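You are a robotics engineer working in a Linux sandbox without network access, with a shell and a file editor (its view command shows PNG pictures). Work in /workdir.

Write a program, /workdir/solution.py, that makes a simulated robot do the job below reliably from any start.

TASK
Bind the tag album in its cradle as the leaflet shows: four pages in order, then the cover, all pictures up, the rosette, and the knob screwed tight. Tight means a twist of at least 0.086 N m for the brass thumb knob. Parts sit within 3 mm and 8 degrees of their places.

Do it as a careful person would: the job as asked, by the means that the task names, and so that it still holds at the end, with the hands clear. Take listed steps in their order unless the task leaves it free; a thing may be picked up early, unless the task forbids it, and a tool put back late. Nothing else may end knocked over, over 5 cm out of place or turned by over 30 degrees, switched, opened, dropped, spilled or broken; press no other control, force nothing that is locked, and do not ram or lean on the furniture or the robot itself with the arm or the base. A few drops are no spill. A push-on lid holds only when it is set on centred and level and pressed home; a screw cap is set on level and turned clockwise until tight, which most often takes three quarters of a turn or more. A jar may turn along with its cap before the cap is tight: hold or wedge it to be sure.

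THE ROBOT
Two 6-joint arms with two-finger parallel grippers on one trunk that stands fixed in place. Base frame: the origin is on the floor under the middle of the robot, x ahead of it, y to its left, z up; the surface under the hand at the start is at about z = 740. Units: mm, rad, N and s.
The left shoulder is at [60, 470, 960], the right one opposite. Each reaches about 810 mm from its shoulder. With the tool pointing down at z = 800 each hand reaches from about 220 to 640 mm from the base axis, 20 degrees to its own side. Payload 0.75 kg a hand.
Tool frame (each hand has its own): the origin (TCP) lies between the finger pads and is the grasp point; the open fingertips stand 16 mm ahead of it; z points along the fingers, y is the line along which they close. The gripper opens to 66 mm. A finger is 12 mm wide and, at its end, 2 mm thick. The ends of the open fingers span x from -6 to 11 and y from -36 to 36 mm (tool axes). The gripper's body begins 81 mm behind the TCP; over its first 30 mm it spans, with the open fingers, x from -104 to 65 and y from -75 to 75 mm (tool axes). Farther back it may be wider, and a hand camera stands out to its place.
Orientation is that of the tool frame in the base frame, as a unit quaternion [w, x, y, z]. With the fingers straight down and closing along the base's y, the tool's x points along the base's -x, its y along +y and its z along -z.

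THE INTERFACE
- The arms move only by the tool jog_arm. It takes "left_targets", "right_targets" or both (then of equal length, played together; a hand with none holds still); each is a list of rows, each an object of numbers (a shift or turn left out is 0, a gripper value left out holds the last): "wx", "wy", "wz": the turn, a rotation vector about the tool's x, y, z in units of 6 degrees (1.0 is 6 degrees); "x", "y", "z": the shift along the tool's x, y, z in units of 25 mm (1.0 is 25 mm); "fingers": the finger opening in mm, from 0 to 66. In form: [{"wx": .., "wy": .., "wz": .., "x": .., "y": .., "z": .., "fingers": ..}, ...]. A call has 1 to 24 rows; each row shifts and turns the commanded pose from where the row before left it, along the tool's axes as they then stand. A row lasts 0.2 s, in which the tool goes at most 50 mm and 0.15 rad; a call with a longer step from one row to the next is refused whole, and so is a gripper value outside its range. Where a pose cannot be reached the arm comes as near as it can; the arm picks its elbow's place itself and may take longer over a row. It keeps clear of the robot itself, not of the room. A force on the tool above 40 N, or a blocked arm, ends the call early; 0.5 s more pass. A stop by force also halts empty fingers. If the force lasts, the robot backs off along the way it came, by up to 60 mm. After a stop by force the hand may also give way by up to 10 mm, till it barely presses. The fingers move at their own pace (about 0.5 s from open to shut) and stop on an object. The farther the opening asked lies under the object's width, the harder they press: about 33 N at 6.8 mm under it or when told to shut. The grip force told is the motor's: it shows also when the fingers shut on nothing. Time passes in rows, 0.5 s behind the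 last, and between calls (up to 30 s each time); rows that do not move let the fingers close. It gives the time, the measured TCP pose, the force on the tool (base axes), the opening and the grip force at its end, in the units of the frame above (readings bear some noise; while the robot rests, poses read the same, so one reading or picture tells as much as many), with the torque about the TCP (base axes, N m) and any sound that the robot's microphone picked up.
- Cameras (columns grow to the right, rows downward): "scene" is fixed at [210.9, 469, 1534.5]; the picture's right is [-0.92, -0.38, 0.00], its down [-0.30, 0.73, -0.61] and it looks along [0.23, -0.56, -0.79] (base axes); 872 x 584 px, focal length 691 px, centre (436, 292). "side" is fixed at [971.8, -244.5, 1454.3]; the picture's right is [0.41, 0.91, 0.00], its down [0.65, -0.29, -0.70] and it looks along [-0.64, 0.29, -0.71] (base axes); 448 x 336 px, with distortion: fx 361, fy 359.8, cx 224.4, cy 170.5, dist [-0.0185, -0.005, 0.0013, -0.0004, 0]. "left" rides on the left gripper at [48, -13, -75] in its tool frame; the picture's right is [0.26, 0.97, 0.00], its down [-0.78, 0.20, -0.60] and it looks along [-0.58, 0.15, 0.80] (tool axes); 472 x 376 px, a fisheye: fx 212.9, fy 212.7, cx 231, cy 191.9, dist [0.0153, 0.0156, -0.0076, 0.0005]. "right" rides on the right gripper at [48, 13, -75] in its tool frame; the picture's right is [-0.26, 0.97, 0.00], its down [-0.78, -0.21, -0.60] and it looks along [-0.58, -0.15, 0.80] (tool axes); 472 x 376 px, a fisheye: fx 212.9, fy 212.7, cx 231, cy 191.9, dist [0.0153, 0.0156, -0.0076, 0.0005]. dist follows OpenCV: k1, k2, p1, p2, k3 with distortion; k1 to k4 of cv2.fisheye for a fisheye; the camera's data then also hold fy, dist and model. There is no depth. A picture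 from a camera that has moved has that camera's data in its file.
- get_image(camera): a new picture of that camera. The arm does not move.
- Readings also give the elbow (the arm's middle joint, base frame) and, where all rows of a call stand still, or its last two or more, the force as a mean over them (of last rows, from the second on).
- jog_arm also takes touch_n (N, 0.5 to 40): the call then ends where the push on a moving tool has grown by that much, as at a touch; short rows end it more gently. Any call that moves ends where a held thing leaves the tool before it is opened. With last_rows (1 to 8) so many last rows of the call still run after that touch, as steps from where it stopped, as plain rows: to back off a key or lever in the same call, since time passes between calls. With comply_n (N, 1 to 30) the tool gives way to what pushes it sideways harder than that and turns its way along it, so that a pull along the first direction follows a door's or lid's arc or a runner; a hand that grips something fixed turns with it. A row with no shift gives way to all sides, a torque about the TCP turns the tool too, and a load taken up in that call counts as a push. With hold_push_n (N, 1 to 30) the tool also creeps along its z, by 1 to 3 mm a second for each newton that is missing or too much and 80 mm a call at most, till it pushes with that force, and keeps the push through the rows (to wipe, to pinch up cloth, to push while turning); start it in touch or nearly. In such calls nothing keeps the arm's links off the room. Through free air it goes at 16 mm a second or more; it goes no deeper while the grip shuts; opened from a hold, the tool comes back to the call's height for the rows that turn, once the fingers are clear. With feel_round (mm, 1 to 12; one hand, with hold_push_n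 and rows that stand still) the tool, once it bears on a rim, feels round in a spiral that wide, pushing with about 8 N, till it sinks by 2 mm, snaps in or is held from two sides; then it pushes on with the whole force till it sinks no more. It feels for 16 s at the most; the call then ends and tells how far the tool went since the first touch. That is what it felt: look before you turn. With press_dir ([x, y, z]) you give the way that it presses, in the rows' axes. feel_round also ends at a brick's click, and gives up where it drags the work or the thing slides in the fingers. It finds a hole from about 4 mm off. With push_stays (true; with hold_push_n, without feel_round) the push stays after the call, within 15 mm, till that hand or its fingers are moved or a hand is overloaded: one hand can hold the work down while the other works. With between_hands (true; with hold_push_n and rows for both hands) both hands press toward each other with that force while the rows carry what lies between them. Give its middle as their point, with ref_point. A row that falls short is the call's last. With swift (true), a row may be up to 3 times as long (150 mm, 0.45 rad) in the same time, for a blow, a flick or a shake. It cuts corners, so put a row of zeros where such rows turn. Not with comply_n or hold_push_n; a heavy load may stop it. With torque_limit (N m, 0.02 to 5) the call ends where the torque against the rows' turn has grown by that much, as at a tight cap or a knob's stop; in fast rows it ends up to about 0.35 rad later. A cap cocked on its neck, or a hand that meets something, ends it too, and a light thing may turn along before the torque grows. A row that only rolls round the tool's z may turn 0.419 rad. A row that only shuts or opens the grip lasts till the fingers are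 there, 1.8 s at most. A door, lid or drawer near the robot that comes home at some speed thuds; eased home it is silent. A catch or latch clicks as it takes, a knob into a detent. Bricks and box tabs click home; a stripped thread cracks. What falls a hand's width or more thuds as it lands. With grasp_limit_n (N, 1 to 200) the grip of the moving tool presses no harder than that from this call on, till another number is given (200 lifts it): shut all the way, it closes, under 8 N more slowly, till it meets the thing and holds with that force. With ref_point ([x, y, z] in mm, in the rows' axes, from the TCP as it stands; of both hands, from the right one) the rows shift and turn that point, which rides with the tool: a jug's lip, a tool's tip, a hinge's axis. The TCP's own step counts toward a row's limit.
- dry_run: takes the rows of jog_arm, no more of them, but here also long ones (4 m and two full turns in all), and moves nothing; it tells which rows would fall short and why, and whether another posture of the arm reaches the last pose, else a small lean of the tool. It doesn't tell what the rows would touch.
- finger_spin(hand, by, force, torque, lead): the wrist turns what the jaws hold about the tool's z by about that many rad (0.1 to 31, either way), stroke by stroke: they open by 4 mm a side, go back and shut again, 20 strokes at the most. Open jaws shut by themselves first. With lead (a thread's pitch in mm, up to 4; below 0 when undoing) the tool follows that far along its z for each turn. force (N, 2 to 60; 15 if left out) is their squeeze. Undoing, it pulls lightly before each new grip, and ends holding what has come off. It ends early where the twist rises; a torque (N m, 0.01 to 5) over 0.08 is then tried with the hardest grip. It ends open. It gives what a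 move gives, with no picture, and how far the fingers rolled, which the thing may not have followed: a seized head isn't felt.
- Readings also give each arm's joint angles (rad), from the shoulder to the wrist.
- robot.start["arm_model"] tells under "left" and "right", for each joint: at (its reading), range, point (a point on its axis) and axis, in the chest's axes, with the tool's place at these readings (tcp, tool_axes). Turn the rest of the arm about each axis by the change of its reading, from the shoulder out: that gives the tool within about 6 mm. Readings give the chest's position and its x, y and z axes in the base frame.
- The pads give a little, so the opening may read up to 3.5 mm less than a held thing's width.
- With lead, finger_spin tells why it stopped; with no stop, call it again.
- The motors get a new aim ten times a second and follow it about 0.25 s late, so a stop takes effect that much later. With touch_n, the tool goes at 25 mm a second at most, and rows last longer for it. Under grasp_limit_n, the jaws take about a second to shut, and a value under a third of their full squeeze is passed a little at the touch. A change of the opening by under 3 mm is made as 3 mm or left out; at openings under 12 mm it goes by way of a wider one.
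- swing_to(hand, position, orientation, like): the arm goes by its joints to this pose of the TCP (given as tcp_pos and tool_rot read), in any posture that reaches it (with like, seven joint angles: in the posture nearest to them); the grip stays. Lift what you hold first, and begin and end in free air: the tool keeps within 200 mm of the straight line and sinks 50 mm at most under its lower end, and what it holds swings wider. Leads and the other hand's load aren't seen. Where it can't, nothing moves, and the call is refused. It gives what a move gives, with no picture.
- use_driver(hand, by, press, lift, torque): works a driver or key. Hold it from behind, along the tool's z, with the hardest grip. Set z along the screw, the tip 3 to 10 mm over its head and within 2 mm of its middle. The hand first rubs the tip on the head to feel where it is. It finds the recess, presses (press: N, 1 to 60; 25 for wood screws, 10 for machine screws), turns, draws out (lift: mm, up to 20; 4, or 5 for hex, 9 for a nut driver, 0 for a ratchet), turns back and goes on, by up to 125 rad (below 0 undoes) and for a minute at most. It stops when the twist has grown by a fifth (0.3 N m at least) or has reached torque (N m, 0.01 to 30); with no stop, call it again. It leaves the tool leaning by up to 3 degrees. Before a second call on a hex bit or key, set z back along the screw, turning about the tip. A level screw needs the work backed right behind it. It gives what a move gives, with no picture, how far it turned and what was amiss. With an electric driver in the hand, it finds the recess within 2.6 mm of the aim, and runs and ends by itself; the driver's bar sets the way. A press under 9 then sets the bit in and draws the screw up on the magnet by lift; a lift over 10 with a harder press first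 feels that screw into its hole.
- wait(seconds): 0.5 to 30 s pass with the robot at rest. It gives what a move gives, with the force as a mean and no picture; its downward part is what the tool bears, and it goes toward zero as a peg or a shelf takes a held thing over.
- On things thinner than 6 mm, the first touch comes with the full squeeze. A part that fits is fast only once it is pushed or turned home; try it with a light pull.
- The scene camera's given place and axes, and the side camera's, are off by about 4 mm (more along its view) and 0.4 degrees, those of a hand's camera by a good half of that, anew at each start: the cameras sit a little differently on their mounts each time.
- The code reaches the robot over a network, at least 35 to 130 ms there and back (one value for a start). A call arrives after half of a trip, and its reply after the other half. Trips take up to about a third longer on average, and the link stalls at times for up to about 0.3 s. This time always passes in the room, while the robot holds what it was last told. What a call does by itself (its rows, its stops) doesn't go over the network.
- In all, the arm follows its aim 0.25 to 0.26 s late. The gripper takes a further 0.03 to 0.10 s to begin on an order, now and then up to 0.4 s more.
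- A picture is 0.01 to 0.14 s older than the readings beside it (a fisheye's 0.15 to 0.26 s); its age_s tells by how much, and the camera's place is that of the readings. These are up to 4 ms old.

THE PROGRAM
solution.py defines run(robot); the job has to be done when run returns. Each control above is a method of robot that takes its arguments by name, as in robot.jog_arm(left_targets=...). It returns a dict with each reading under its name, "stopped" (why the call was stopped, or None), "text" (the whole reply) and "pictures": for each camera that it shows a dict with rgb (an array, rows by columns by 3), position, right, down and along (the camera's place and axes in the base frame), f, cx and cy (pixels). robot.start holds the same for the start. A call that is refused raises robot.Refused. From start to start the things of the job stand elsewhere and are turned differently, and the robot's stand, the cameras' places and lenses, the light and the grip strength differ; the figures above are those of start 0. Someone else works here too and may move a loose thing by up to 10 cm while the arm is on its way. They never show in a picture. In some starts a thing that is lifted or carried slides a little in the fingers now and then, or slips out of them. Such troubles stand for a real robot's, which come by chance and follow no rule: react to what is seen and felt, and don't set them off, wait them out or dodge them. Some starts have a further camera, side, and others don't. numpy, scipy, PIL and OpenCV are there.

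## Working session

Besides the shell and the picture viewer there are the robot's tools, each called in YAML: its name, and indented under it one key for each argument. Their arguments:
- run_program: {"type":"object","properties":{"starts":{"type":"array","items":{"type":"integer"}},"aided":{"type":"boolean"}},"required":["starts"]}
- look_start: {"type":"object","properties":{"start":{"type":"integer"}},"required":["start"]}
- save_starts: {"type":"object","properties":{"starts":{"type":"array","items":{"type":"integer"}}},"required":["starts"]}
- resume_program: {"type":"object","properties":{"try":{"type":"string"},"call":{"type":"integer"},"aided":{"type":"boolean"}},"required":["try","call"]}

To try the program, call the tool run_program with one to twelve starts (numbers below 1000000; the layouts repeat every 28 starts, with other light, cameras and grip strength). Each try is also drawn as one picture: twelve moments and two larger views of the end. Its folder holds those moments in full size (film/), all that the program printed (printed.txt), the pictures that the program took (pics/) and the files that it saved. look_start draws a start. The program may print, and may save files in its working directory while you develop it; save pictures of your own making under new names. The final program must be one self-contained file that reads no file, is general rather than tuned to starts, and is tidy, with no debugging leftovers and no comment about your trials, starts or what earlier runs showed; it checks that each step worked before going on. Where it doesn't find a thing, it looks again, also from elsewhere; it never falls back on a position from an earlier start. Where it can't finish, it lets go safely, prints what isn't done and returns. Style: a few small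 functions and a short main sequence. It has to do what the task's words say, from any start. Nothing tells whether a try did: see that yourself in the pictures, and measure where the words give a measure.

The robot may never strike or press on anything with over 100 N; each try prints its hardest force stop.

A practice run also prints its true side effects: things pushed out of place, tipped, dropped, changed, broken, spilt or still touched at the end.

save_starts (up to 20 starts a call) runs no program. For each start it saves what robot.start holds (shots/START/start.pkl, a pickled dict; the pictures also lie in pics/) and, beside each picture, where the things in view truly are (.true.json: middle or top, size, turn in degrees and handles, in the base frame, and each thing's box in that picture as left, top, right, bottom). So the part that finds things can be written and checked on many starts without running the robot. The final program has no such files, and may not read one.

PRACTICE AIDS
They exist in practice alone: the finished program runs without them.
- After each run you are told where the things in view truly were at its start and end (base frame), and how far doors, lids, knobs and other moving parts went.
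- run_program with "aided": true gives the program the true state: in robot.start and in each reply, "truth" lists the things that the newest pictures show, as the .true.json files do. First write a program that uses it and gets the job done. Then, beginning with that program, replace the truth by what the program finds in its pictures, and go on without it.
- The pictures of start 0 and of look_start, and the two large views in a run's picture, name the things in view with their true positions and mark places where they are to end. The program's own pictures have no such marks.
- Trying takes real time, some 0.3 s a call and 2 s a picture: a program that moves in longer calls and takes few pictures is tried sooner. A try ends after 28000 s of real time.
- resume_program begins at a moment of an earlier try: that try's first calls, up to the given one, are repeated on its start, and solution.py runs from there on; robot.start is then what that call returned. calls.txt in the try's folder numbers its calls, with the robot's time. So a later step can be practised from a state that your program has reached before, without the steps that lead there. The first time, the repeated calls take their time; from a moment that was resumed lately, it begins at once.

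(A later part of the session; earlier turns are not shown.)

run_program:
  starts: [10,38,66,94,122,150,178,206,234,262,290,318]
  aided: true

```text
start 10: the program ran to its end; ended at 247 s after 180 calls; force stops 0; side effects: none; picture: runs/038_start10/film.png
truly, at the start (base frame, mm): pink tag page middle [339.0, -155.0, 759.0], turned -90.0 degrees; green tag page middle [514.0, 225.0, 759.0], turned -90.0 degrees; blue tag page middle [474.0, -155.0, 759.0], turned -90.0 degrees; yellow tag page middle [314.0, 225.0, 759.0], turned -90.0 degrees; album front cover middle [414.0, 225.0, 759.0], turned -90.0 degrees; rosette washer middle [344.0, -25.0, 759.0], turned -90.0 degrees; brass thumb knob middle [331.0, 20.0, 753.0], turned 150.0 degrees; album back cover middle [444.0, 35.0, 774.0], turned -90.0 degrees; album project board middle [414.0, 35.0, 762.0], turned -90.0 degrees
truly, at the end (base frame, mm): pink tag page middle [444.0, 35.0, 764.0], turned -90.0 degrees; green tag page middle [514.0, 225.0, 759.0], turned -90.0 degrees; blue tag page middle [474.0, -155.0, 759.0], turned -90.0 degrees; yellow tag page middle [314.0, 225.0, 759.0], turned -90.0 degrees; album front cover middle [414.0, 225.0, 759.0], turned -90.0 degrees; rosette washer middle [344.0, -25.0, 759.0], turned -90.0 degrees; brass thumb knob middle [331.0, 20.0, 753.0], turned 150.0 degrees; album back cover middle [444.0, 35.0, 774.0], turned -89.0 degrees
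Trouble: dropped on purpose
Trouble: the pink page could not be gripped where it lay, so it has been pushed aside
Trouble: the pink page could not be gripped where it lay, so it has been pushed aside

start 38: the program ran to its end; ended at 258 s after 195 calls; force stops 0; side effects: none; picture: runs/038_start38/film.png
truly, at the start (base frame, mm): pink tag page middle [339.0, -155.0, 759.0], turned -90.0 degrees; green tag page middle [514.0, 225.0, 759.0], turned -90.0 degrees; blue tag page middle [474.0, -155.0, 759.0], turned -90.0 degrees; yellow tag page middle [314.0, 225.0, 759.0], turned -90.0 degrees; album front cover middle [414.0, 225.0, 759.0], turned -90.0 degrees; rosette washer middle [344.0, -25.0, 759.0], turned -90.0 degrees; brass thumb knob middle [331.0, 20.0, 753.0], turned 150.0 degrees; album back cover middle [444.0, 35.0, 774.0], turned -90.0 degrees; album project board middle [414.0, 35.0, 762.0], turned -90.0 degrees; album leaflet middle [733.0, -64.0, 873.0], turned -89.0 degrees
truly, at the end (base frame, mm): pink tag page middle [442.0, 36.0, 764.0], turned -90.0 degrees; green tag page middle [513.0, 225.0, 759.0], turned -90.0 degrees; blue tag page middle [473.0, -155.0, 759.0], turned -90.0 degrees; yellow tag page middle [313.0, 225.0, 759.0], turned -90.0 degrees; album front cover middle [413.0, 225.0, 759.0], turned -90.0 degrees; rosette washer middle [343.0, -25.0, 759.0], turned -90.0 degrees; brass thumb knob middle [330.0, 20.0, 753.0], turned 150.0 degrees; album back cover middle [443.0, 36.0, 774.0], turned -90.0 degrees; album project board middle [413.0, 35.0, 762.0], turned -90.0 degrees
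Trouble: dropped on purpose
Trouble: the pink page could not be gripped where it lay, so it has been pushed aside
Trouble: dropped on purpose
Trouble: the pink page could not be gripped where it lay, so it has been pushed aside

start 66: the program ran to its end; ended at 191 s after 138 calls; force stops 0; side effects: none; picture: runs/038_start66/film.png
truly, at the start (base frame, mm): pink tag page middle [339.0, -155.0, 759.0], turned -90.0 degrees; green tag page middle [514.0, 225.0, 759.0], turned -90.0 degrees; blue tag page middle [474.0, -155.0, 759.0], turned -90.0 degrees; yellow tag page middle [314.0, 225.0, 759.0], turned -90.0 degrees; album front cover middle [414.0, 225.0, 759.0], turned -90.0 degrees; rosette washer middle [344.0, -25.0, 759.0], turned -90.0 degrees; brass thumb knob middle [331.0, 20.0, 753.0], turned 150.0 degrees; album back cover middle [444.0, 35.0, 774.0], turned -90.0 degrees; album project board middle [414.0, 35.0, 762.0], turned -90.0 degrees; album leaflet middle [733.0, -64.0, 873.0], turned -89.0 degrees
truly, at the end (base frame, mm): pink tag page middle [437.0, 19.0, 764.0], turned -90.0 degrees; green tag page middle [509.0, 209.0, 759.0], turned -90.0 degrees; blue tag page middle [467.0, -172.0, 759.0], turned -90.0 degrees; yellow tag page middle [308.0, 210.0, 759.0], turned -90.0 degrees; album front cover middle [409.0, 209.0, 759.0], turned -90.0 degrees; rosette washer middle [337.0, -41.0, 759.0], turned -90.0 degrees; brass thumb knob middle [324.0, 4.0, 753.0], turned 150.0 degrees
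Trouble: dropped on purpose
Trouble: the fingers missed the pink page

start 94: the program ran to its end; ended at 236 s after 158 calls; force stops 0; side effects: none; picture: runs/038_start94/film.png
truly, at the start (base frame, mm): pink tag page middle [339.0, -155.0, 759.0], turned -90.0 degrees; green tag page middle [514.0, 225.0, 759.0], turned -90.0 degrees; blue tag page middle [474.0, -155.0, 759.0], turned -90.0 degrees; yellow tag page middle [314.0, 225.0, 759.0], turned -90.0 degrees; album front cover middle [414.0, 225.0, 759.0], turned -90.0 degrees; rosette washer middle [344.0, -25.0, 759.0], turned -90.0 degrees; brass thumb knob middle [331.0, 20.0, 753.0], turned 150.0 degrees; album back cover middle [444.0, 35.0, 774.0], turned -90.0 degrees; album project board middle [414.0, 35.0, 762.0], turned -90.0 degrees
truly, at the end (base frame, mm): pink tag page middle [461.0, 19.0, 775.0], turned -116.0 degrees; green tag page middle [514.0, 225.0, 759.0], turned -90.0 degrees; blue tag page middle [474.0, -155.0, 759.0], turned -90.0 degrees; yellow tag page middle [314.0, 225.0, 759.0], turned -90.0 degrees; album front cover middle [414.0, 225.0, 759.0], turned -90.0 degrees; rosette washer middle [344.0, -25.0, 759.0], turned -90.0 degrees; brass thumb knob middle [331.0, 20.0, 753.0], turned 150.0 degrees; album back cover middle [445.0, 35.0, 774.0], turned -90.0 degrees
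Trouble: dropped on purpose
Trouble: dropped on purpose
Trouble: dropped on purpose
Trouble: the pink page could not be gripped where it lay, so it has been pushed aside
Trouble: the pink page could not be gripped where it lay, so it has been pushed aside

start 122: the program ran to its end; ended at 198 s after 142 calls; force stops 0; side effects: none; picture: runs/038_start122/film.png
truly, at the start (base frame, mm): pink tag page middle [339.0, -155.0, 759.0], turned -90.0 degrees; green tag page middle [514.0, 225.0, 759.0], turned -90.0 degrees; blue tag page middle [474.0, -155.0, 759.0], turned -90.0 degrees; yellow tag page middle [314.0, 225.0, 759.0], turned -90.0 degrees; album front cover middle [414.0, 225.0, 759.0], turned -90.0 degrees; rosette washer middle [344.0, -25.0, 759.0], turned -90.0 degrees; brass thumb knob middle [331.0, 20.0, 753.0], turned 150.0 degrees; album back cover middle [444.0, 35.0, 774.0], turned -90.0 degrees; album project board middle [414.0, 35.0, 762.0], turned -90.0 degrees; album leaflet middle [733.0, -64.0, 873.0], turned -89.0 degrees
truly, at the end (base frame, mm): pink tag page middle [444.0, 35.0, 764.0], turned -90.0 degrees; green tag page middle [514.0, 225.0, 759.0], turned -90.0 degrees; blue tag page middle [474.0, -155.0, 759.0], turned -90.0 degrees; yellow tag page middle [314.0, 225.0, 759.0], turned -90.0 degrees; album front cover middle [414.0, 225.0, 759.0], turned -90.0 degrees; rosette washer middle [344.0, -25.0, 759.0], turned -90.0 degrees; brass thumb knob middle [331.0, 20.0, 753.0], turned 150.0 degrees; album back cover middle [444.0, 35.0, 774.0], turned -90.0 degrees; album project board middle [414.0, 35.0, 762.0], turned -90.0 degrees
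Trouble: dropped on purpose
Trouble: the pink page could not be gripped where it lay, so it has been pushed aside

start 150: the program ran to its end; ended at 207 s after 157 calls; force stops 0; side effects: none; picture: runs/038_start150/film.png
truly, at the start (base frame, mm): pink tag page middle [339.0, -155.0, 759.0], turned -90.0 degrees; green tag page middle [514.0, 225.0, 759.0], turned -90.0 degrees; blue tag page middle [474.0, -155.0, 759.0], turned -90.0 degrees; yellow tag page middle [314.0, 225.0, 759.0], turned -90.0 degrees; album front cover middle [414.0, 225.0, 759.0], turned -90.0 degrees; rosette washer middle [344.0, -25.0, 759.0], turned -90.0 degrees; brass thumb knob middle [331.0, 20.0, 753.0], turned 150.0 degrees; album back cover middle [444.0, 35.0, 774.0], turned -90.0 degrees; album project board middle [414.0, 35.0, 762.0], turned -90.0 degrees
truly, at the end (base frame, mm): pink tag page middle [444.0, 35.0, 764.0], turned -90.0 degrees; green tag page middle [514.0, 225.0, 759.0], turned -90.0 degrees; blue tag page middle [474.0, -155.0, 759.0], turned -90.0 degrees; yellow tag page middle [314.0, 225.0, 759.0], turned -90.0 degrees; album front cover middle [414.0, 225.0, 759.0], turned -90.0 degrees; rosette washer middle [344.0, -25.0, 759.0], turned -90.0 degrees; brass thumb knob middle [331.0, 20.0, 753.0], turned 150.0 degrees; album back cover middle [444.0, 35.0, 774.0], turned -89.0 degrees
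Trouble: dropped on purpose
Trouble: dropped on purpose
Trouble: dropped on purpose

start 178: the program ran to its end; ended at 262 s after 176 calls; force stops 0; side effects: none; picture: runs/038_start178/film.png
truly, at the start (base frame, mm): pink tag page middle [339.0, -155.0, 759.0], turned -90.0 degrees; green tag page middle [514.0, 225.0, 759.0], turned -90.0 degrees; blue tag page middle [474.0, -155.0, 759.0], turned -90.0 degrees; yellow tag page middle [314.0, 225.0, 759.0], turned -90.0 degrees; album front cover middle [414.0, 225.0, 759.0], turned -90.0 degrees; rosette washer middle [344.0, -25.0, 759.0], turned -90.0 degrees; brass thumb knob middle [331.0, 20.0, 753.0], turned 150.0 degrees; album back cover middle [444.0, 35.0, 774.0], turned -90.0 degrees; album project board middle [414.0, 35.0, 762.0], turned -90.0 degrees
truly, at the end (base frame, mm): pink tag page middle [408.0, -95.0, 749.0], turned 180.0 degrees; green tag page middle [514.0, 225.0, 759.0], turned -90.0 degrees; blue tag page middle [474.0, -155.0, 759.0], turned -90.0 degrees; yellow tag page middle [314.0, 225.0, 759.0], turned -90.0 degrees; album front cover middle [414.0, 225.0, 759.0], turned -90.0 degrees; rosette washer middle [343.0, -22.0, 759.0], turned -94.0 degrees; brass thumb knob middle [331.0, 20.0, 753.0], turned 150.0 degrees; album back cover middle [444.0, 35.0, 774.0], turned -90.0 degrees; album project board middle [414.0, 35.0, 762.0], turned -90.0 degrees
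Trouble: dropped on purpose
Trouble: dropped on purpose
Trouble: the pink page could not be gripped where it lay, so it has been pushed aside
Trouble: the pink page could not be gripped where it lay, so it has been pushed aside
Trouble: the pink page could not be gripped where it lay, so it has been pushed aside

start 206: the program ran to its end; ended at 192 s after 86 calls; force stops 0; side effects: none; picture: runs/038_start206/film.png
truly, at the start (base frame, mm): pink tag page middle [339.0, -155.0, 759.0], turned -90.0 degrees; green tag page middle [514.0, 225.0, 759.0], turned -90.0 degrees; blue tag page middle [474.0, -155.0, 759.0], turned -90.0 degrees; yellow tag page middle [314.0, 225.0, 759.0], turned -90.0 degrees; album front cover middle [414.0, 225.0, 759.0], turned -90.0 degrees; rosette washer middle [344.0, -25.0, 759.0], turned -90.0 degrees; brass thumb knob middle [331.0, 20.0, 753.0], turned 150.0 degrees; album back cover middle [444.0, 35.0, 774.0], turned -90.0 degrees; album project board middle [414.0, 35.0, 762.0], turned -90.0 degrees
truly, at the end (base frame, mm): pink tag page middle [339.0, -155.0, 759.0], turned -90.0 degrees; green tag page middle [514.0, 225.0, 759.0], turned -90.0 degrees; blue tag page middle [474.0, -155.0, 759.0], turned -90.0 degrees; yellow tag page middle [314.0, 225.0, 759.0], turned -90.0 degrees; album front cover middle [414.0, 225.0, 759.0], turned -90.0 degrees; rosette washer middle [344.0, -25.0, 759.0], turned -90.0 degrees; brass thumb knob middle [331.0, 20.0, 753.0], turned 150.0 degrees; album back cover middle [444.0, 35.0, 774.0], turned -90.0 degrees; album project board middle [414.0, 35.0, 762.0], turned -90.0 degrees
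Trouble: the back cover is not where it was expected
Trouble: the back cover is not where it was expected
Trouble: the back cover is not where it was expected
Trouble: the back cover is not where it was expected
Trouble: the back cover is not where it was expected
Trouble: the back cover is not where it was expected
Trouble: the back cover is not where it was expected
Trouble: the back cover is not where it was expected
Trouble: the back cover is not where it was expected
Trouble: the back cover is not where it was expected
Trouble: the back cover is not where it was expected
Trouble: the back cover is not where it was expected

start 234: the program ran to its end; ended at 240 s after 154 calls; force stops 0; side effects: none; picture: runs/038_start234/film.png
truly, at the start (base frame, mm): pink tag page middle [339.0, -155.0, 759.0], turned -90.0 degrees; green tag page middle [514.0, 225.0, 759.0], turned -90.0 degrees; blue tag page middle [474.0, -155.0, 759.0], turned -90.0 degrees; yellow tag page middle [314.0, 225.0, 759.0], turned -90.0 degrees; album front cover middle [414.0, 225.0, 759.0], turned -90.0 degrees; rosette washer middle [344.0, -25.0, 759.0], turned -90.0 degrees; brass thumb knob middle [331.0, 20.0, 753.0], turned 150.0 degrees; album back cover middle [444.0, 35.0, 774.0], turned -90.0 degrees; album project board middle [414.0, 35.0, 762.0], turned -90.0 degrees
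truly, at the end (base frame, mm): pink tag page middle [446.0, -94.0, 749.0], turned -109.0 degrees; green tag page middle [517.0, 222.0, 759.0], turned -89.0 degrees; blue tag page middle [492.0, -156.0, 759.0], turned -89.0 degrees; yellow tag page middle [317.0, 221.0, 759.0], turned -89.0 degrees; album front cover middle [417.0, 221.0, 759.0], turned -89.0 degrees; rosette washer middle [350.0, -29.0, 759.0], turned -90.0 degrees; brass thumb knob middle [336.0, 16.0, 753.0], turned 151.0 degrees; album back cover middle [449.0, 32.0, 774.0], turned -89.0 degrees
Trouble: dropped on purpose
Trouble: dropped on purpose
Trouble: the pink page could not be gripped where it lay, so it has been pushed aside
Trouble: the fingers missed the pink page
Trouble: the fingers missed the pink page

start 262: the program ran to its end; ended at 228 s after 155 calls; force stops 0; side effects: none; picture: runs/038_start262/film.png
truly, at the start (base frame, mm): pink tag page middle [339.0, -155.0, 759.0], turned -90.0 degrees; green tag page middle [514.0, 225.0, 759.0], turned -90.0 degrees; blue tag page middle [474.0, -155.0, 759.0], turned -90.0 degrees; yellow tag page middle [314.0, 225.0, 759.0], turned -90.0 degrees; album front cover middle [414.0, 225.0, 759.0], turned -90.0 degrees; rosette washer middle [344.0, -25.0, 759.0], turned -90.0 degrees; brass thumb knob middle [331.0, 20.0, 753.0], turned 150.0 degrees; album back cover middle [444.0, 35.0, 774.0], turned -90.0 degrees; album project board middle [414.0, 35.0, 762.0], turned -90.0 degrees
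truly, at the end (base frame, mm): pink tag page middle [499.0, -18.0, 785.0], turned -20.0 degrees; green tag page middle [516.0, 227.0, 759.0], turned -90.0 degrees; blue tag page middle [477.0, -153.0, 759.0], turned -90.0 degrees; yellow tag page middle [316.0, 226.0, 759.0], turned -90.0 degrees; album front cover middle [416.0, 227.0, 759.0], turned -90.0 degrees; rosette washer middle [346.0, -24.0, 759.0], turned -90.0 degrees; brass thumb knob middle [333.0, 21.0, 753.0], turned 151.0 degrees; album back cover middle [446.0, 37.0, 774.0], turned -89.0 degrees; album project board middle [416.0, 37.0, 762.0], turned -90.0 degrees
Trouble: dropped on purpose
Trouble: the pink page could not be gripped where it lay, so it has been pushed aside
Trouble: dropped on purpose
Trouble: the pink page could not be gripped where it lay, so it has been pushed aside

start 290: the program ran to its end; ended at 246 s after 172 calls; force stops 0; side effects: none; picture: runs/038_start290/film.png
truly, at the start (base frame, mm): pink tag page middle [339.0, -155.0, 759.0], turned -90.0 degrees; green tag page middle [514.0, 225.0, 759.0], turned -90.0 degrees; blue tag page middle [474.0, -155.0, 759.0], turned -90.0 degrees; yellow tag page middle [314.0, 225.0, 759.0], turned -90.0 degrees; album front cover middle [414.0, 225.0, 759.0], turned -90.0 degrees; rosette washer middle [344.0, -25.0, 759.0], turned -90.0 degrees; brass thumb knob middle [331.0, 20.0, 753.0], turned 150.0 degrees; album back cover middle [444.0, 35.0, 774.0], turned -90.0 degrees; album project board middle [414.0, 35.0, 762.0], turned -90.0 degrees; album leaflet middle [733.0, -64.0, 873.0], turned -89.0 degrees
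truly, at the end (base frame, mm): pink tag page middle [391.0, 78.0, 760.0], turned -140.0 degrees; green tag page middle [514.0, 225.0, 759.0], turned -90.0 degrees; blue tag page middle [474.0, -155.0, 759.0], turned -90.0 degrees; yellow tag page middle [314.0, 225.0, 759.0], turned -90.0 degrees; album front cover middle [414.0, 225.0, 759.0], turned -90.0 degrees; rosette washer middle [344.0, -25.0, 759.0], turned -90.0 degrees; brass thumb knob middle [331.0, 20.0, 753.0], turned 150.0 degrees; album back cover middle [443.0, 34.0, 774.0], turned -90.0 degrees; album project board middle [414.0, 35.0, 762.0], turned -90.0 degrees
Trouble: dropped on purpose
Trouble: stopped in row 7 (left hand): the held thing left the tool; the commanded pose is now the measured one
Trouble: dropped on purpose
Trouble: the pink page could not be gripped where it lay, so it has been pushed aside
Trouble: the pink page could not be gripped where it lay, so it has been pushed aside

start 318: the program ran to its end; ended at 251 s after 151 calls; force stops 0; side effects: none; picture: runs/038_start318/film.png
truly, at the start (base frame, mm): pink tag page middle [339.0, -155.0, 759.0], turned -90.0 degrees; green tag page middle [514.0, 225.0, 759.0], turned -90.0 degrees; blue tag page middle [474.0, -155.0, 759.0], turned -90.0 degrees; yellow tag page middle [314.0, 225.0, 759.0], turned -90.0 degrees; album front cover middle [414.0, 225.0, 759.0], turned -90.0 degrees; rosette washer middle [344.0, -25.0, 759.0], turned -90.0 degrees; brass thumb knob middle [331.0, 20.0, 753.0], turned 150.0 degrees; album back cover middle [444.0, 35.0, 774.0], turned -90.0 degrees; album project board middle [414.0, 35.0, 762.0], turned -90.0 degrees; album leaflet middle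 [733.0, -64.0, 873.0], turned -89.0 degrees
truly, at the end (base frame, mm): pink tag page middle [437.0, 15.0, 773.0], turned -34.0 degrees; green tag page middle [514.0, 225.0, 759.0], turned -90.0 degrees; blue tag page middle [474.0, -155.0, 759.0], turned -90.0 degrees; yellow tag page middle [314.0, 225.0, 759.0], turned -90.0 degrees; album front cover middle [414.0, 225.0, 759.0], turned -90.0 degrees; rosette washer middle [344.0, -25.0, 759.0], turned -90.0 degrees; brass thumb knob middle [331.0, 20.0, 753.0], turned 150.0 degrees; album back cover middle [443.0, 35.0, 774.0], turned -90.0 degrees; album project board middle [414.0, 35.0, 762.0], turned -90.0 degrees
Trouble: dropped on purpose
Trouble: the pink page could not be gripped where it lay, so it has been pushed aside
Trouble: the pink page is not where it was expected
Trouble: that is not the pink page
Trouble: the pink page is not where it was expected
```

```bash
cd /workdir; grep -av "    move" runs/038_start206/log.txt | head -40 | cut -c1-170; python3 - <<'E'
import cv2,glob,numpy as np
fs=sorted(glob.glob('/workdir/runs/038_start206/m0*.jpg'))[:5]; print(fs)
ims=[cv2.resize(cv2.imread(f),(620,494),interpolation=cv2.INTER_AREA) for f in fs]
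ims.append(cv2.resize(cv2.imread(sorted(glob.glob('/workdir/runs/038_start206/pics/*scene.png'))[1]),(620,494)))
while len(ims)<6: ims.append(ims[0]*0)
cv2.imwrite('/workdir/v/b.png',np.vstack([np.hstack(ims[:3]),np.hstack(ims[3:])]))
E
for s in 10 38 94 122 178 234 262 290 318; do echo "== $s"; grep -a "DROPPED\|  lies\|drawing\|TROUBLE\|  grip \|!!\|RESULT" runs/038_start$s/log.txt | grep -av "on purpose" | sed -n '2,200p' | cut -c1-170 | awk '/drawing/{n++; if(n==1)f=$0; l=$0; next} {if(n){print f; print l, "n=" n; n=0} print}' | grep -v "pushed aside" | head -30; done
```

```text
left mount 0.83 [-1.3  0.1  1.7 -0.   0.   0. ]
right mount 0.80 [ 0.6 -2.9  0.5  0.   0.  -0. ]
  survey scene
  find back cover 0.87 [-49.2  72.2  15.   -0.    0.    0.1]
    measure back cover v1 first 0 best 0.16 [12.7 -7.7  3.6 14.9 -0.9  4.6]
TROUBLE the back cover is not where it was expected
  survey scene
  find back cover 0.87 [-0.1 -0.  15.  -0.   0.  -0.1]
    measure back cover v2 first 0 best 0.20 [ 13.4  -6.  -13.4 -14.6 -17.    4. ]
TROUBLE the back cover is not where it was expected
  survey scene
  find back cover 0.87 [ 0.1  0.  15.  -0.   0.   0.1]
    measure back cover v3 first 0 best 0.39 [ 3.9 -6.6  1.3 26.5  3.1 18.3]
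TROUBLE the back cover is not where it was expected
  survey side
  find back cover 0.82 [ 8.3  2.1 15.   0.  -0.  -0. ]
    measure back cover v4 first 0 best 0.40 [ 23.  -31.8  19.4  -9.4   1.   10.9]
TROUBLE the back cover is not where it was expected
  survey side
  find back cover 0.79 [ 0.   0.7 15.   0.  -0.  -0.1]
    measure back cover v5 first 0 best 0.42 [  2.  -28.1 -11.4  -0.8   0.1  16. ]
TROUBLE the back cover is not where it was expected
  survey side
  find back cover 0.79 [-0.2  0.  15.   0.   0.  -0.3]
    measure back cover v6 first 0 best 0.40 [ 22.9 -31.7  18.3  -8.3   0.7  11.9]
TROUBLE the back cover is not where it was expected
  survey left
  find back cover 0.28 [ 76.6 -58.1  15.    0.   -0.    0.9]
  survey right
  find back cover 0.75 [-3.5 -9.9 15.  -0.   0.   4.6]
    measure back cover v9 first 0 best 0.35 [  3.5 -16.3  -1.3  -1.   -0.3  11.9]
TROUBLE the back cover is not where it was expected
  survey left
  find back cover 0.62 [-117.4 -167.3   15.    -0.     0.    -3.1]
    measure back cover v11 first 0 best 0.47 [  0.4  31.5  13.9 -12.3   1.  -11.7]
TROUBLE the back cover is not where it was expected
  survey left
  find back cover 0.57 [-1.5  3.1 15.   0.   0.  -0.5]
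  survey right
  find back cover 0.66 [ 97.9 176.2  15.    0.   -0.    4.5]
['/workdir/runs/038_start206/m001.jpg', '/workdir/runs/038_start206/m002.jpg', '/workdir/runs/038_start206/m003.jpg', '/workdir/runs/038_start206/m004.jpg', '/workdir/runs/038_start206/m005.jpg']
== 10
    grip 53.00 16.30 [ 0.3  0.7 -0.2] depth -8.60
DROPPED [25.  23.7  0. ] 50.70
  lies [32.6 21.1 17.5  0.   0.4 -1.2] grasp None grabs 0
    drawing [-0.6  9.9 13.5] [56.  -1.6  0. ] [-1.0, 2.3, 5.8]
    drawing [47.8 -3.7 -1.6] [ 7.7 12.3  0. ] [-2.6, 0.3, 10.6] n=14
  lies [68.8 31.8  2.2 -0.3  0.4 13.7] grasp None grabs 1
    drawing [40.5 10.9  0.8] [29.3  8.5  0. ] [-2.6, 2.1, 6.5]
    drawing [63.6  5.8 -1.4] [ 6.3 13.7  0. ] [-12.1, 5.9, 8.0] n=14
  lies [82.3 36.9  2.   0.3 -0.  23. ] grasp [ 0.   0.  -1.2] grabs 1
    grip 53.00 17.30 [ 1.3 -2.   2.1] depth 2.40
RESULT True
== 38
    grip 53.10 15.50 [ 0.  -0.8 -0.5] depth -8.97
DROPPED [  9.6 -39.3   0. ] 53.70
  lies [  6.9 -40.3  28.3   0.8 -23.5   1.4] grasp None grabs 0
    drawing [ 36.7 -15.6  41.2] [-70.7  -1.8  -0. ] [3.9, -2.4, 4.4]
    drawing [-12.  -20.2  16.9] [-22.    2.9   0. ] [16.1, -12.8, 0.6] n=14
  lies [ -1.1 -40.   17.7   0.3   0.1   3.2] grasp [ 0.  30.  -1.2] grabs 1
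    grip 53.50 15.60 [ 0.8  2.1 -1.5] depth 4.58
DROPPED [ 7.  22.5  0. ] 139.60
  lies [31.4 23.4 17.5 -0.1  0.4 -3.2] grasp None grabs 0
    drawing [-0.7 -0.5 14.5] [53.7 -1.2  0. ] [-8.2, 8.1, 7.4]
    drawing [49.  -2.2  8.6] [4.  0.4 0. ] [-18.8, 14.4, 2.5] n=6
  lies [52.2 38.8 13.  -3.9 16.6 48.9] grasp [ 0.   0.  -1.2] grabs 1
    grip 53.10 15.60 [ 1.8 -2.2  3.7] depth -8.60
RESULT True
== 94
    grip 53.00 17.20 [-0.8 -0.4 -1.5] depth -8.55
DROPPED [20.6 -7.7  0. ] 55.50
  lies [ 23.9  -9.1  30.5 -12.   -4.5  -2.2] grasp [ 0.   0.  -1.2] grabs 0
    grip 53.00 17.10 [-0.9  0.6 -3.4] depth -25.09
DROPPED [-31.7 -29.3   0. ] 98.60
  lies [-30.2 -27.1  34.5 -17.2  -0.4   0.8] grasp [ 0.   0.  -1.2] grabs 0
    grip 53.00 17.10 [-0.5 -0.7 -0.2] depth -28.63
DROPPED [ 13.3 -24.6   0. ] 129.30
  lies [ 11.6 -25.7  29.3   0.8 -25.7   2. ] grasp None grabs 0
    drawing [-18.2 -16.   13.4] [70.   3.7  0. ] [0.0, 0.9, 7.2]
    drawing [ 47.2 -12.3  11.8] [ 4.6 -0.   0. ] [-18.9, 16.4, 3.4] n=9
  lies [ 15.6 -31.8  11.2  25.9  -4.3  79.8] grasp None grabs 1
    drawing [23.  -1.3 28.2] [-15.3 -69.   -0. ] [-0.1, -0.1, 3.1]
    drawing [  8.9 -68.   31.9] [-1.2 -2.3 -0. ] [-18.0, 19.5, 2.7] n=8
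RESULT timeout
== 122
    grip 53.30 15.70 [-1.4 -0.3 -0.6] depth -8.74
DROPPED [  0.8 -56.6   0. ] 52.90
  lies [ -2.3 -57.4  17.    0.2  -0.   -7.2] grasp None grabs 0
    drawing [-36.9 -77.3  10.8] [69.4 -7.9  0. ] [-1.6, 2.6, 3.7]
    drawing [  3.  -98.4   3.4] [29.3 12.7  0. ] [-1.1, -2.3, 1.1] n=14
  lies [ 19.6 -60.3  27.1  19.6 -19.3  27.8] grasp [ 0.   0.  -1.2] grabs 1
    grip 53.30 16.30 [ 1.4 -0.5 -0.2] depth -23.28
RESULT True
== 178
    grip 53.20 15.20 [-0.1  0.4 -0.6] depth -8.42
DROPPED [-0.7 52.7  0. ] 54.50
  lies [-30.3  56.   15.5  -8.6 -14.4 -16.1] grasp [ 0.  15.  -1.2] grabs 0
    grip 53.00 16.10 [-0.3 -0.1 -1.4] depth 6.58
DROPPED [-18.3 -58.9   0. ] 93.80
  lies [-15.7 -57.9  27.8  18.4  18.2  -3. ] grasp None grabs 0
    drawing [ 14.2 -80.9   5.1] [-71.7   0.1   0. ] [6.6, -7.9, 2.8]
    drawing [-46.  -82.7  -0.6] [-11.4   2.    0. ] [15.8, -19.1, -3.0] n=14
  lies [-75.3 -59.2   1.5  13.9 -12.7  89.8] grasp None grabs 1
    drawing [-74.9 -27.    2.8] [ -0.2 -46.4   0. ] [-2.5, 4.6, 4.3]
    drawing [-72.2 -74.1  -1.1] [-3.1  0.7  0. ] [-9.6, 18.2, 8.3] n=7
  lies [ -42.9 -103.2    1.5    0.1    0.1  -85.1] grasp None grabs 1
    drawing [-57.3 -71.3  -1.4] [  2.3 -30.9   0. ] [-5.3, 8.8, 8.3]
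    drawing [ -47.7 -100.2   -0.3] [-7.3 -2.1  0. ] [3.9, 1.0, 9.4] n=14
RESULT timeout
== 234
    grip 53.10 16.00 [-1.  -0.3  0.2] depth -8.44
DROPPED [ 5.4 -5.1  0. ] 52.50
  lies [  0.6  -6.8  34.8   9.3 -19.4   3.7] grasp [ 0.   0.  -1.2] grabs 0
    grip 53.10 15.50 [ 0.4  0.1 -0.2] depth -30.66
DROPPED [-16.8 -63.5   0. ] 98.30
  lies [ -20.5 -119.     9.7    7.8   -0.9  -14. ] grasp None grabs 0
    drawing [ -51.4 -113.3    5.1] [ 53.2 -11.2   0. ] [1.7, -2.4, 2.8]
    drawing [   0.3 -120.4   51.2] [ 1.5 -4.3 -0. ] [5.2, -6.8, -0.3] n=10
  lies [   3.8 -128.    11.2    8.2   -2.1  -19.6] grasp [ 0.   0.  -1.2] grabs 1
    grip 0.00 0.30 [-1.7  0.3 -1. ] depth -5.78
TROUBLE the fingers missed the pink page
  lies [   4.  -129.1    2.9    0.2   -0.   -18.8] grasp [ 0.   0.  -1.2] grabs 2
    grip 0.70 0.10 [1.3 2.6 5.2] depth 1.74
TROUBLE the fingers missed the pink page
RESULT timeout
== 262
    grip 53.30 16.40 [-0.1  0.4 -0.6] depth -8.09
DROPPED [-21.7  21.7   0. ] 52.50
  lies [-33.5  21.1  17.7   0.1  -0.1  -3. ] grasp None grabs 0
    drawing [ 0.3  5.6 13.4] [-57.4   4.5   0. ] [-9.1, 9.0, 7.7]
    drawing [-22.9  -5.6  13.5] [-34.3  15.7   0. ] [8.1, -6.7, -1.7] n=14
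  lies [-46.   27.3  14.3   2.5 -16.3 -16.7] grasp [ 0.   0.  -1.2] grabs 1
    grip 53.30 16.40 [-1.3 -0.1 -0.8] depth -10.07
DROPPED [ 30.9 -44.5   0. ] 136.90
  lies [ 20.  -64.7  28.6  16.7 -20.1   4.6] grasp None grabs 0
    drawing [ -7.8 -75.9  11. ] [69.   1.4  0. ] [-0.6, -1.2, 5.5]
    drawing [ 56.1 -66.3   0.1] [ 5.2 -8.7  0. ] [-7.4, -3.8, 7.2] n=14
RESULT timeout
== 290
    grip 53.20 15.50 [-1.9 -0.2 -1.7] depth -8.41
DROPPED [-22.    5.1   0. ] 50.70
  lies [-49.5   8.8  13.3   2.5 -15.1 -16.2] grasp [ 0.   0.  -1.2] grabs 0
    grip 53.20 15.90 [ 0.4  0.4 -0.2] depth -9.38
!! STOP stopped in row 7 (left hand): the held thing left the tool; the commanded pose is now the measured one
TROUBLE stopped in row 7 (left hand): the held thing left the tool; the commanded pose is now the measured one
  lies [ 30.4   2.3  27.5 -14.9  11.6  -6.6] grasp [ 0.   0.  -1.2] grabs 0
    grip 53.00 15.50 [-0.8  0.3 -0.7] depth -22.65
DROPPED [-11.9  26.7   0. ] 132.20
  lies [-30.5  25.5  17.3   0.1  -0.2   9.9] grasp None grabs 0
    drawing [ 6.1  7.4 13.1] [-65.  -11.2   0. ] [-14.1, 12.1, 9.5]
    drawing [-4.   4.5 13. ] [-54.9  -8.3   0. ] [10.0, -3.8, 6.9] n=14
  lies [-34.9  27.   17.2   0.1   0.1  -1.2] grasp None grabs 1
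    drawing [-1.4  0.3 13.5] [-52.    3.1   0. ] [-2.7, 3.7, 6.8]
    drawing [-48.8   1.7   5.2] [-4.6  1.6  0. ] [13.6, -11.5, -3.5] n=12
RESULT timeout
== 318
    grip 53.00 16.00 [2.3 0.6 0.6] depth -8.66
DROPPED [-18.1 -45.9   0. ] 53.40
  lies [-17.5 -45.4  30.9  -0.3  31.    0.6] grasp None grabs 0
    drawing [ 12.4 -22.1  14.2] [-67.1   0.8   0. ] [-4.9, 5.4, 6.3]
    drawing [-50.3 -22.1  -0.6] [-4.4  0.3  0. ] [13.3, -12.9, -3.6] n=14
TROUBLE the pink page is not where it was expected
TROUBLE that is not the pink page
TROUBLE the pink page is not where it was expected
RESULT timeout
```

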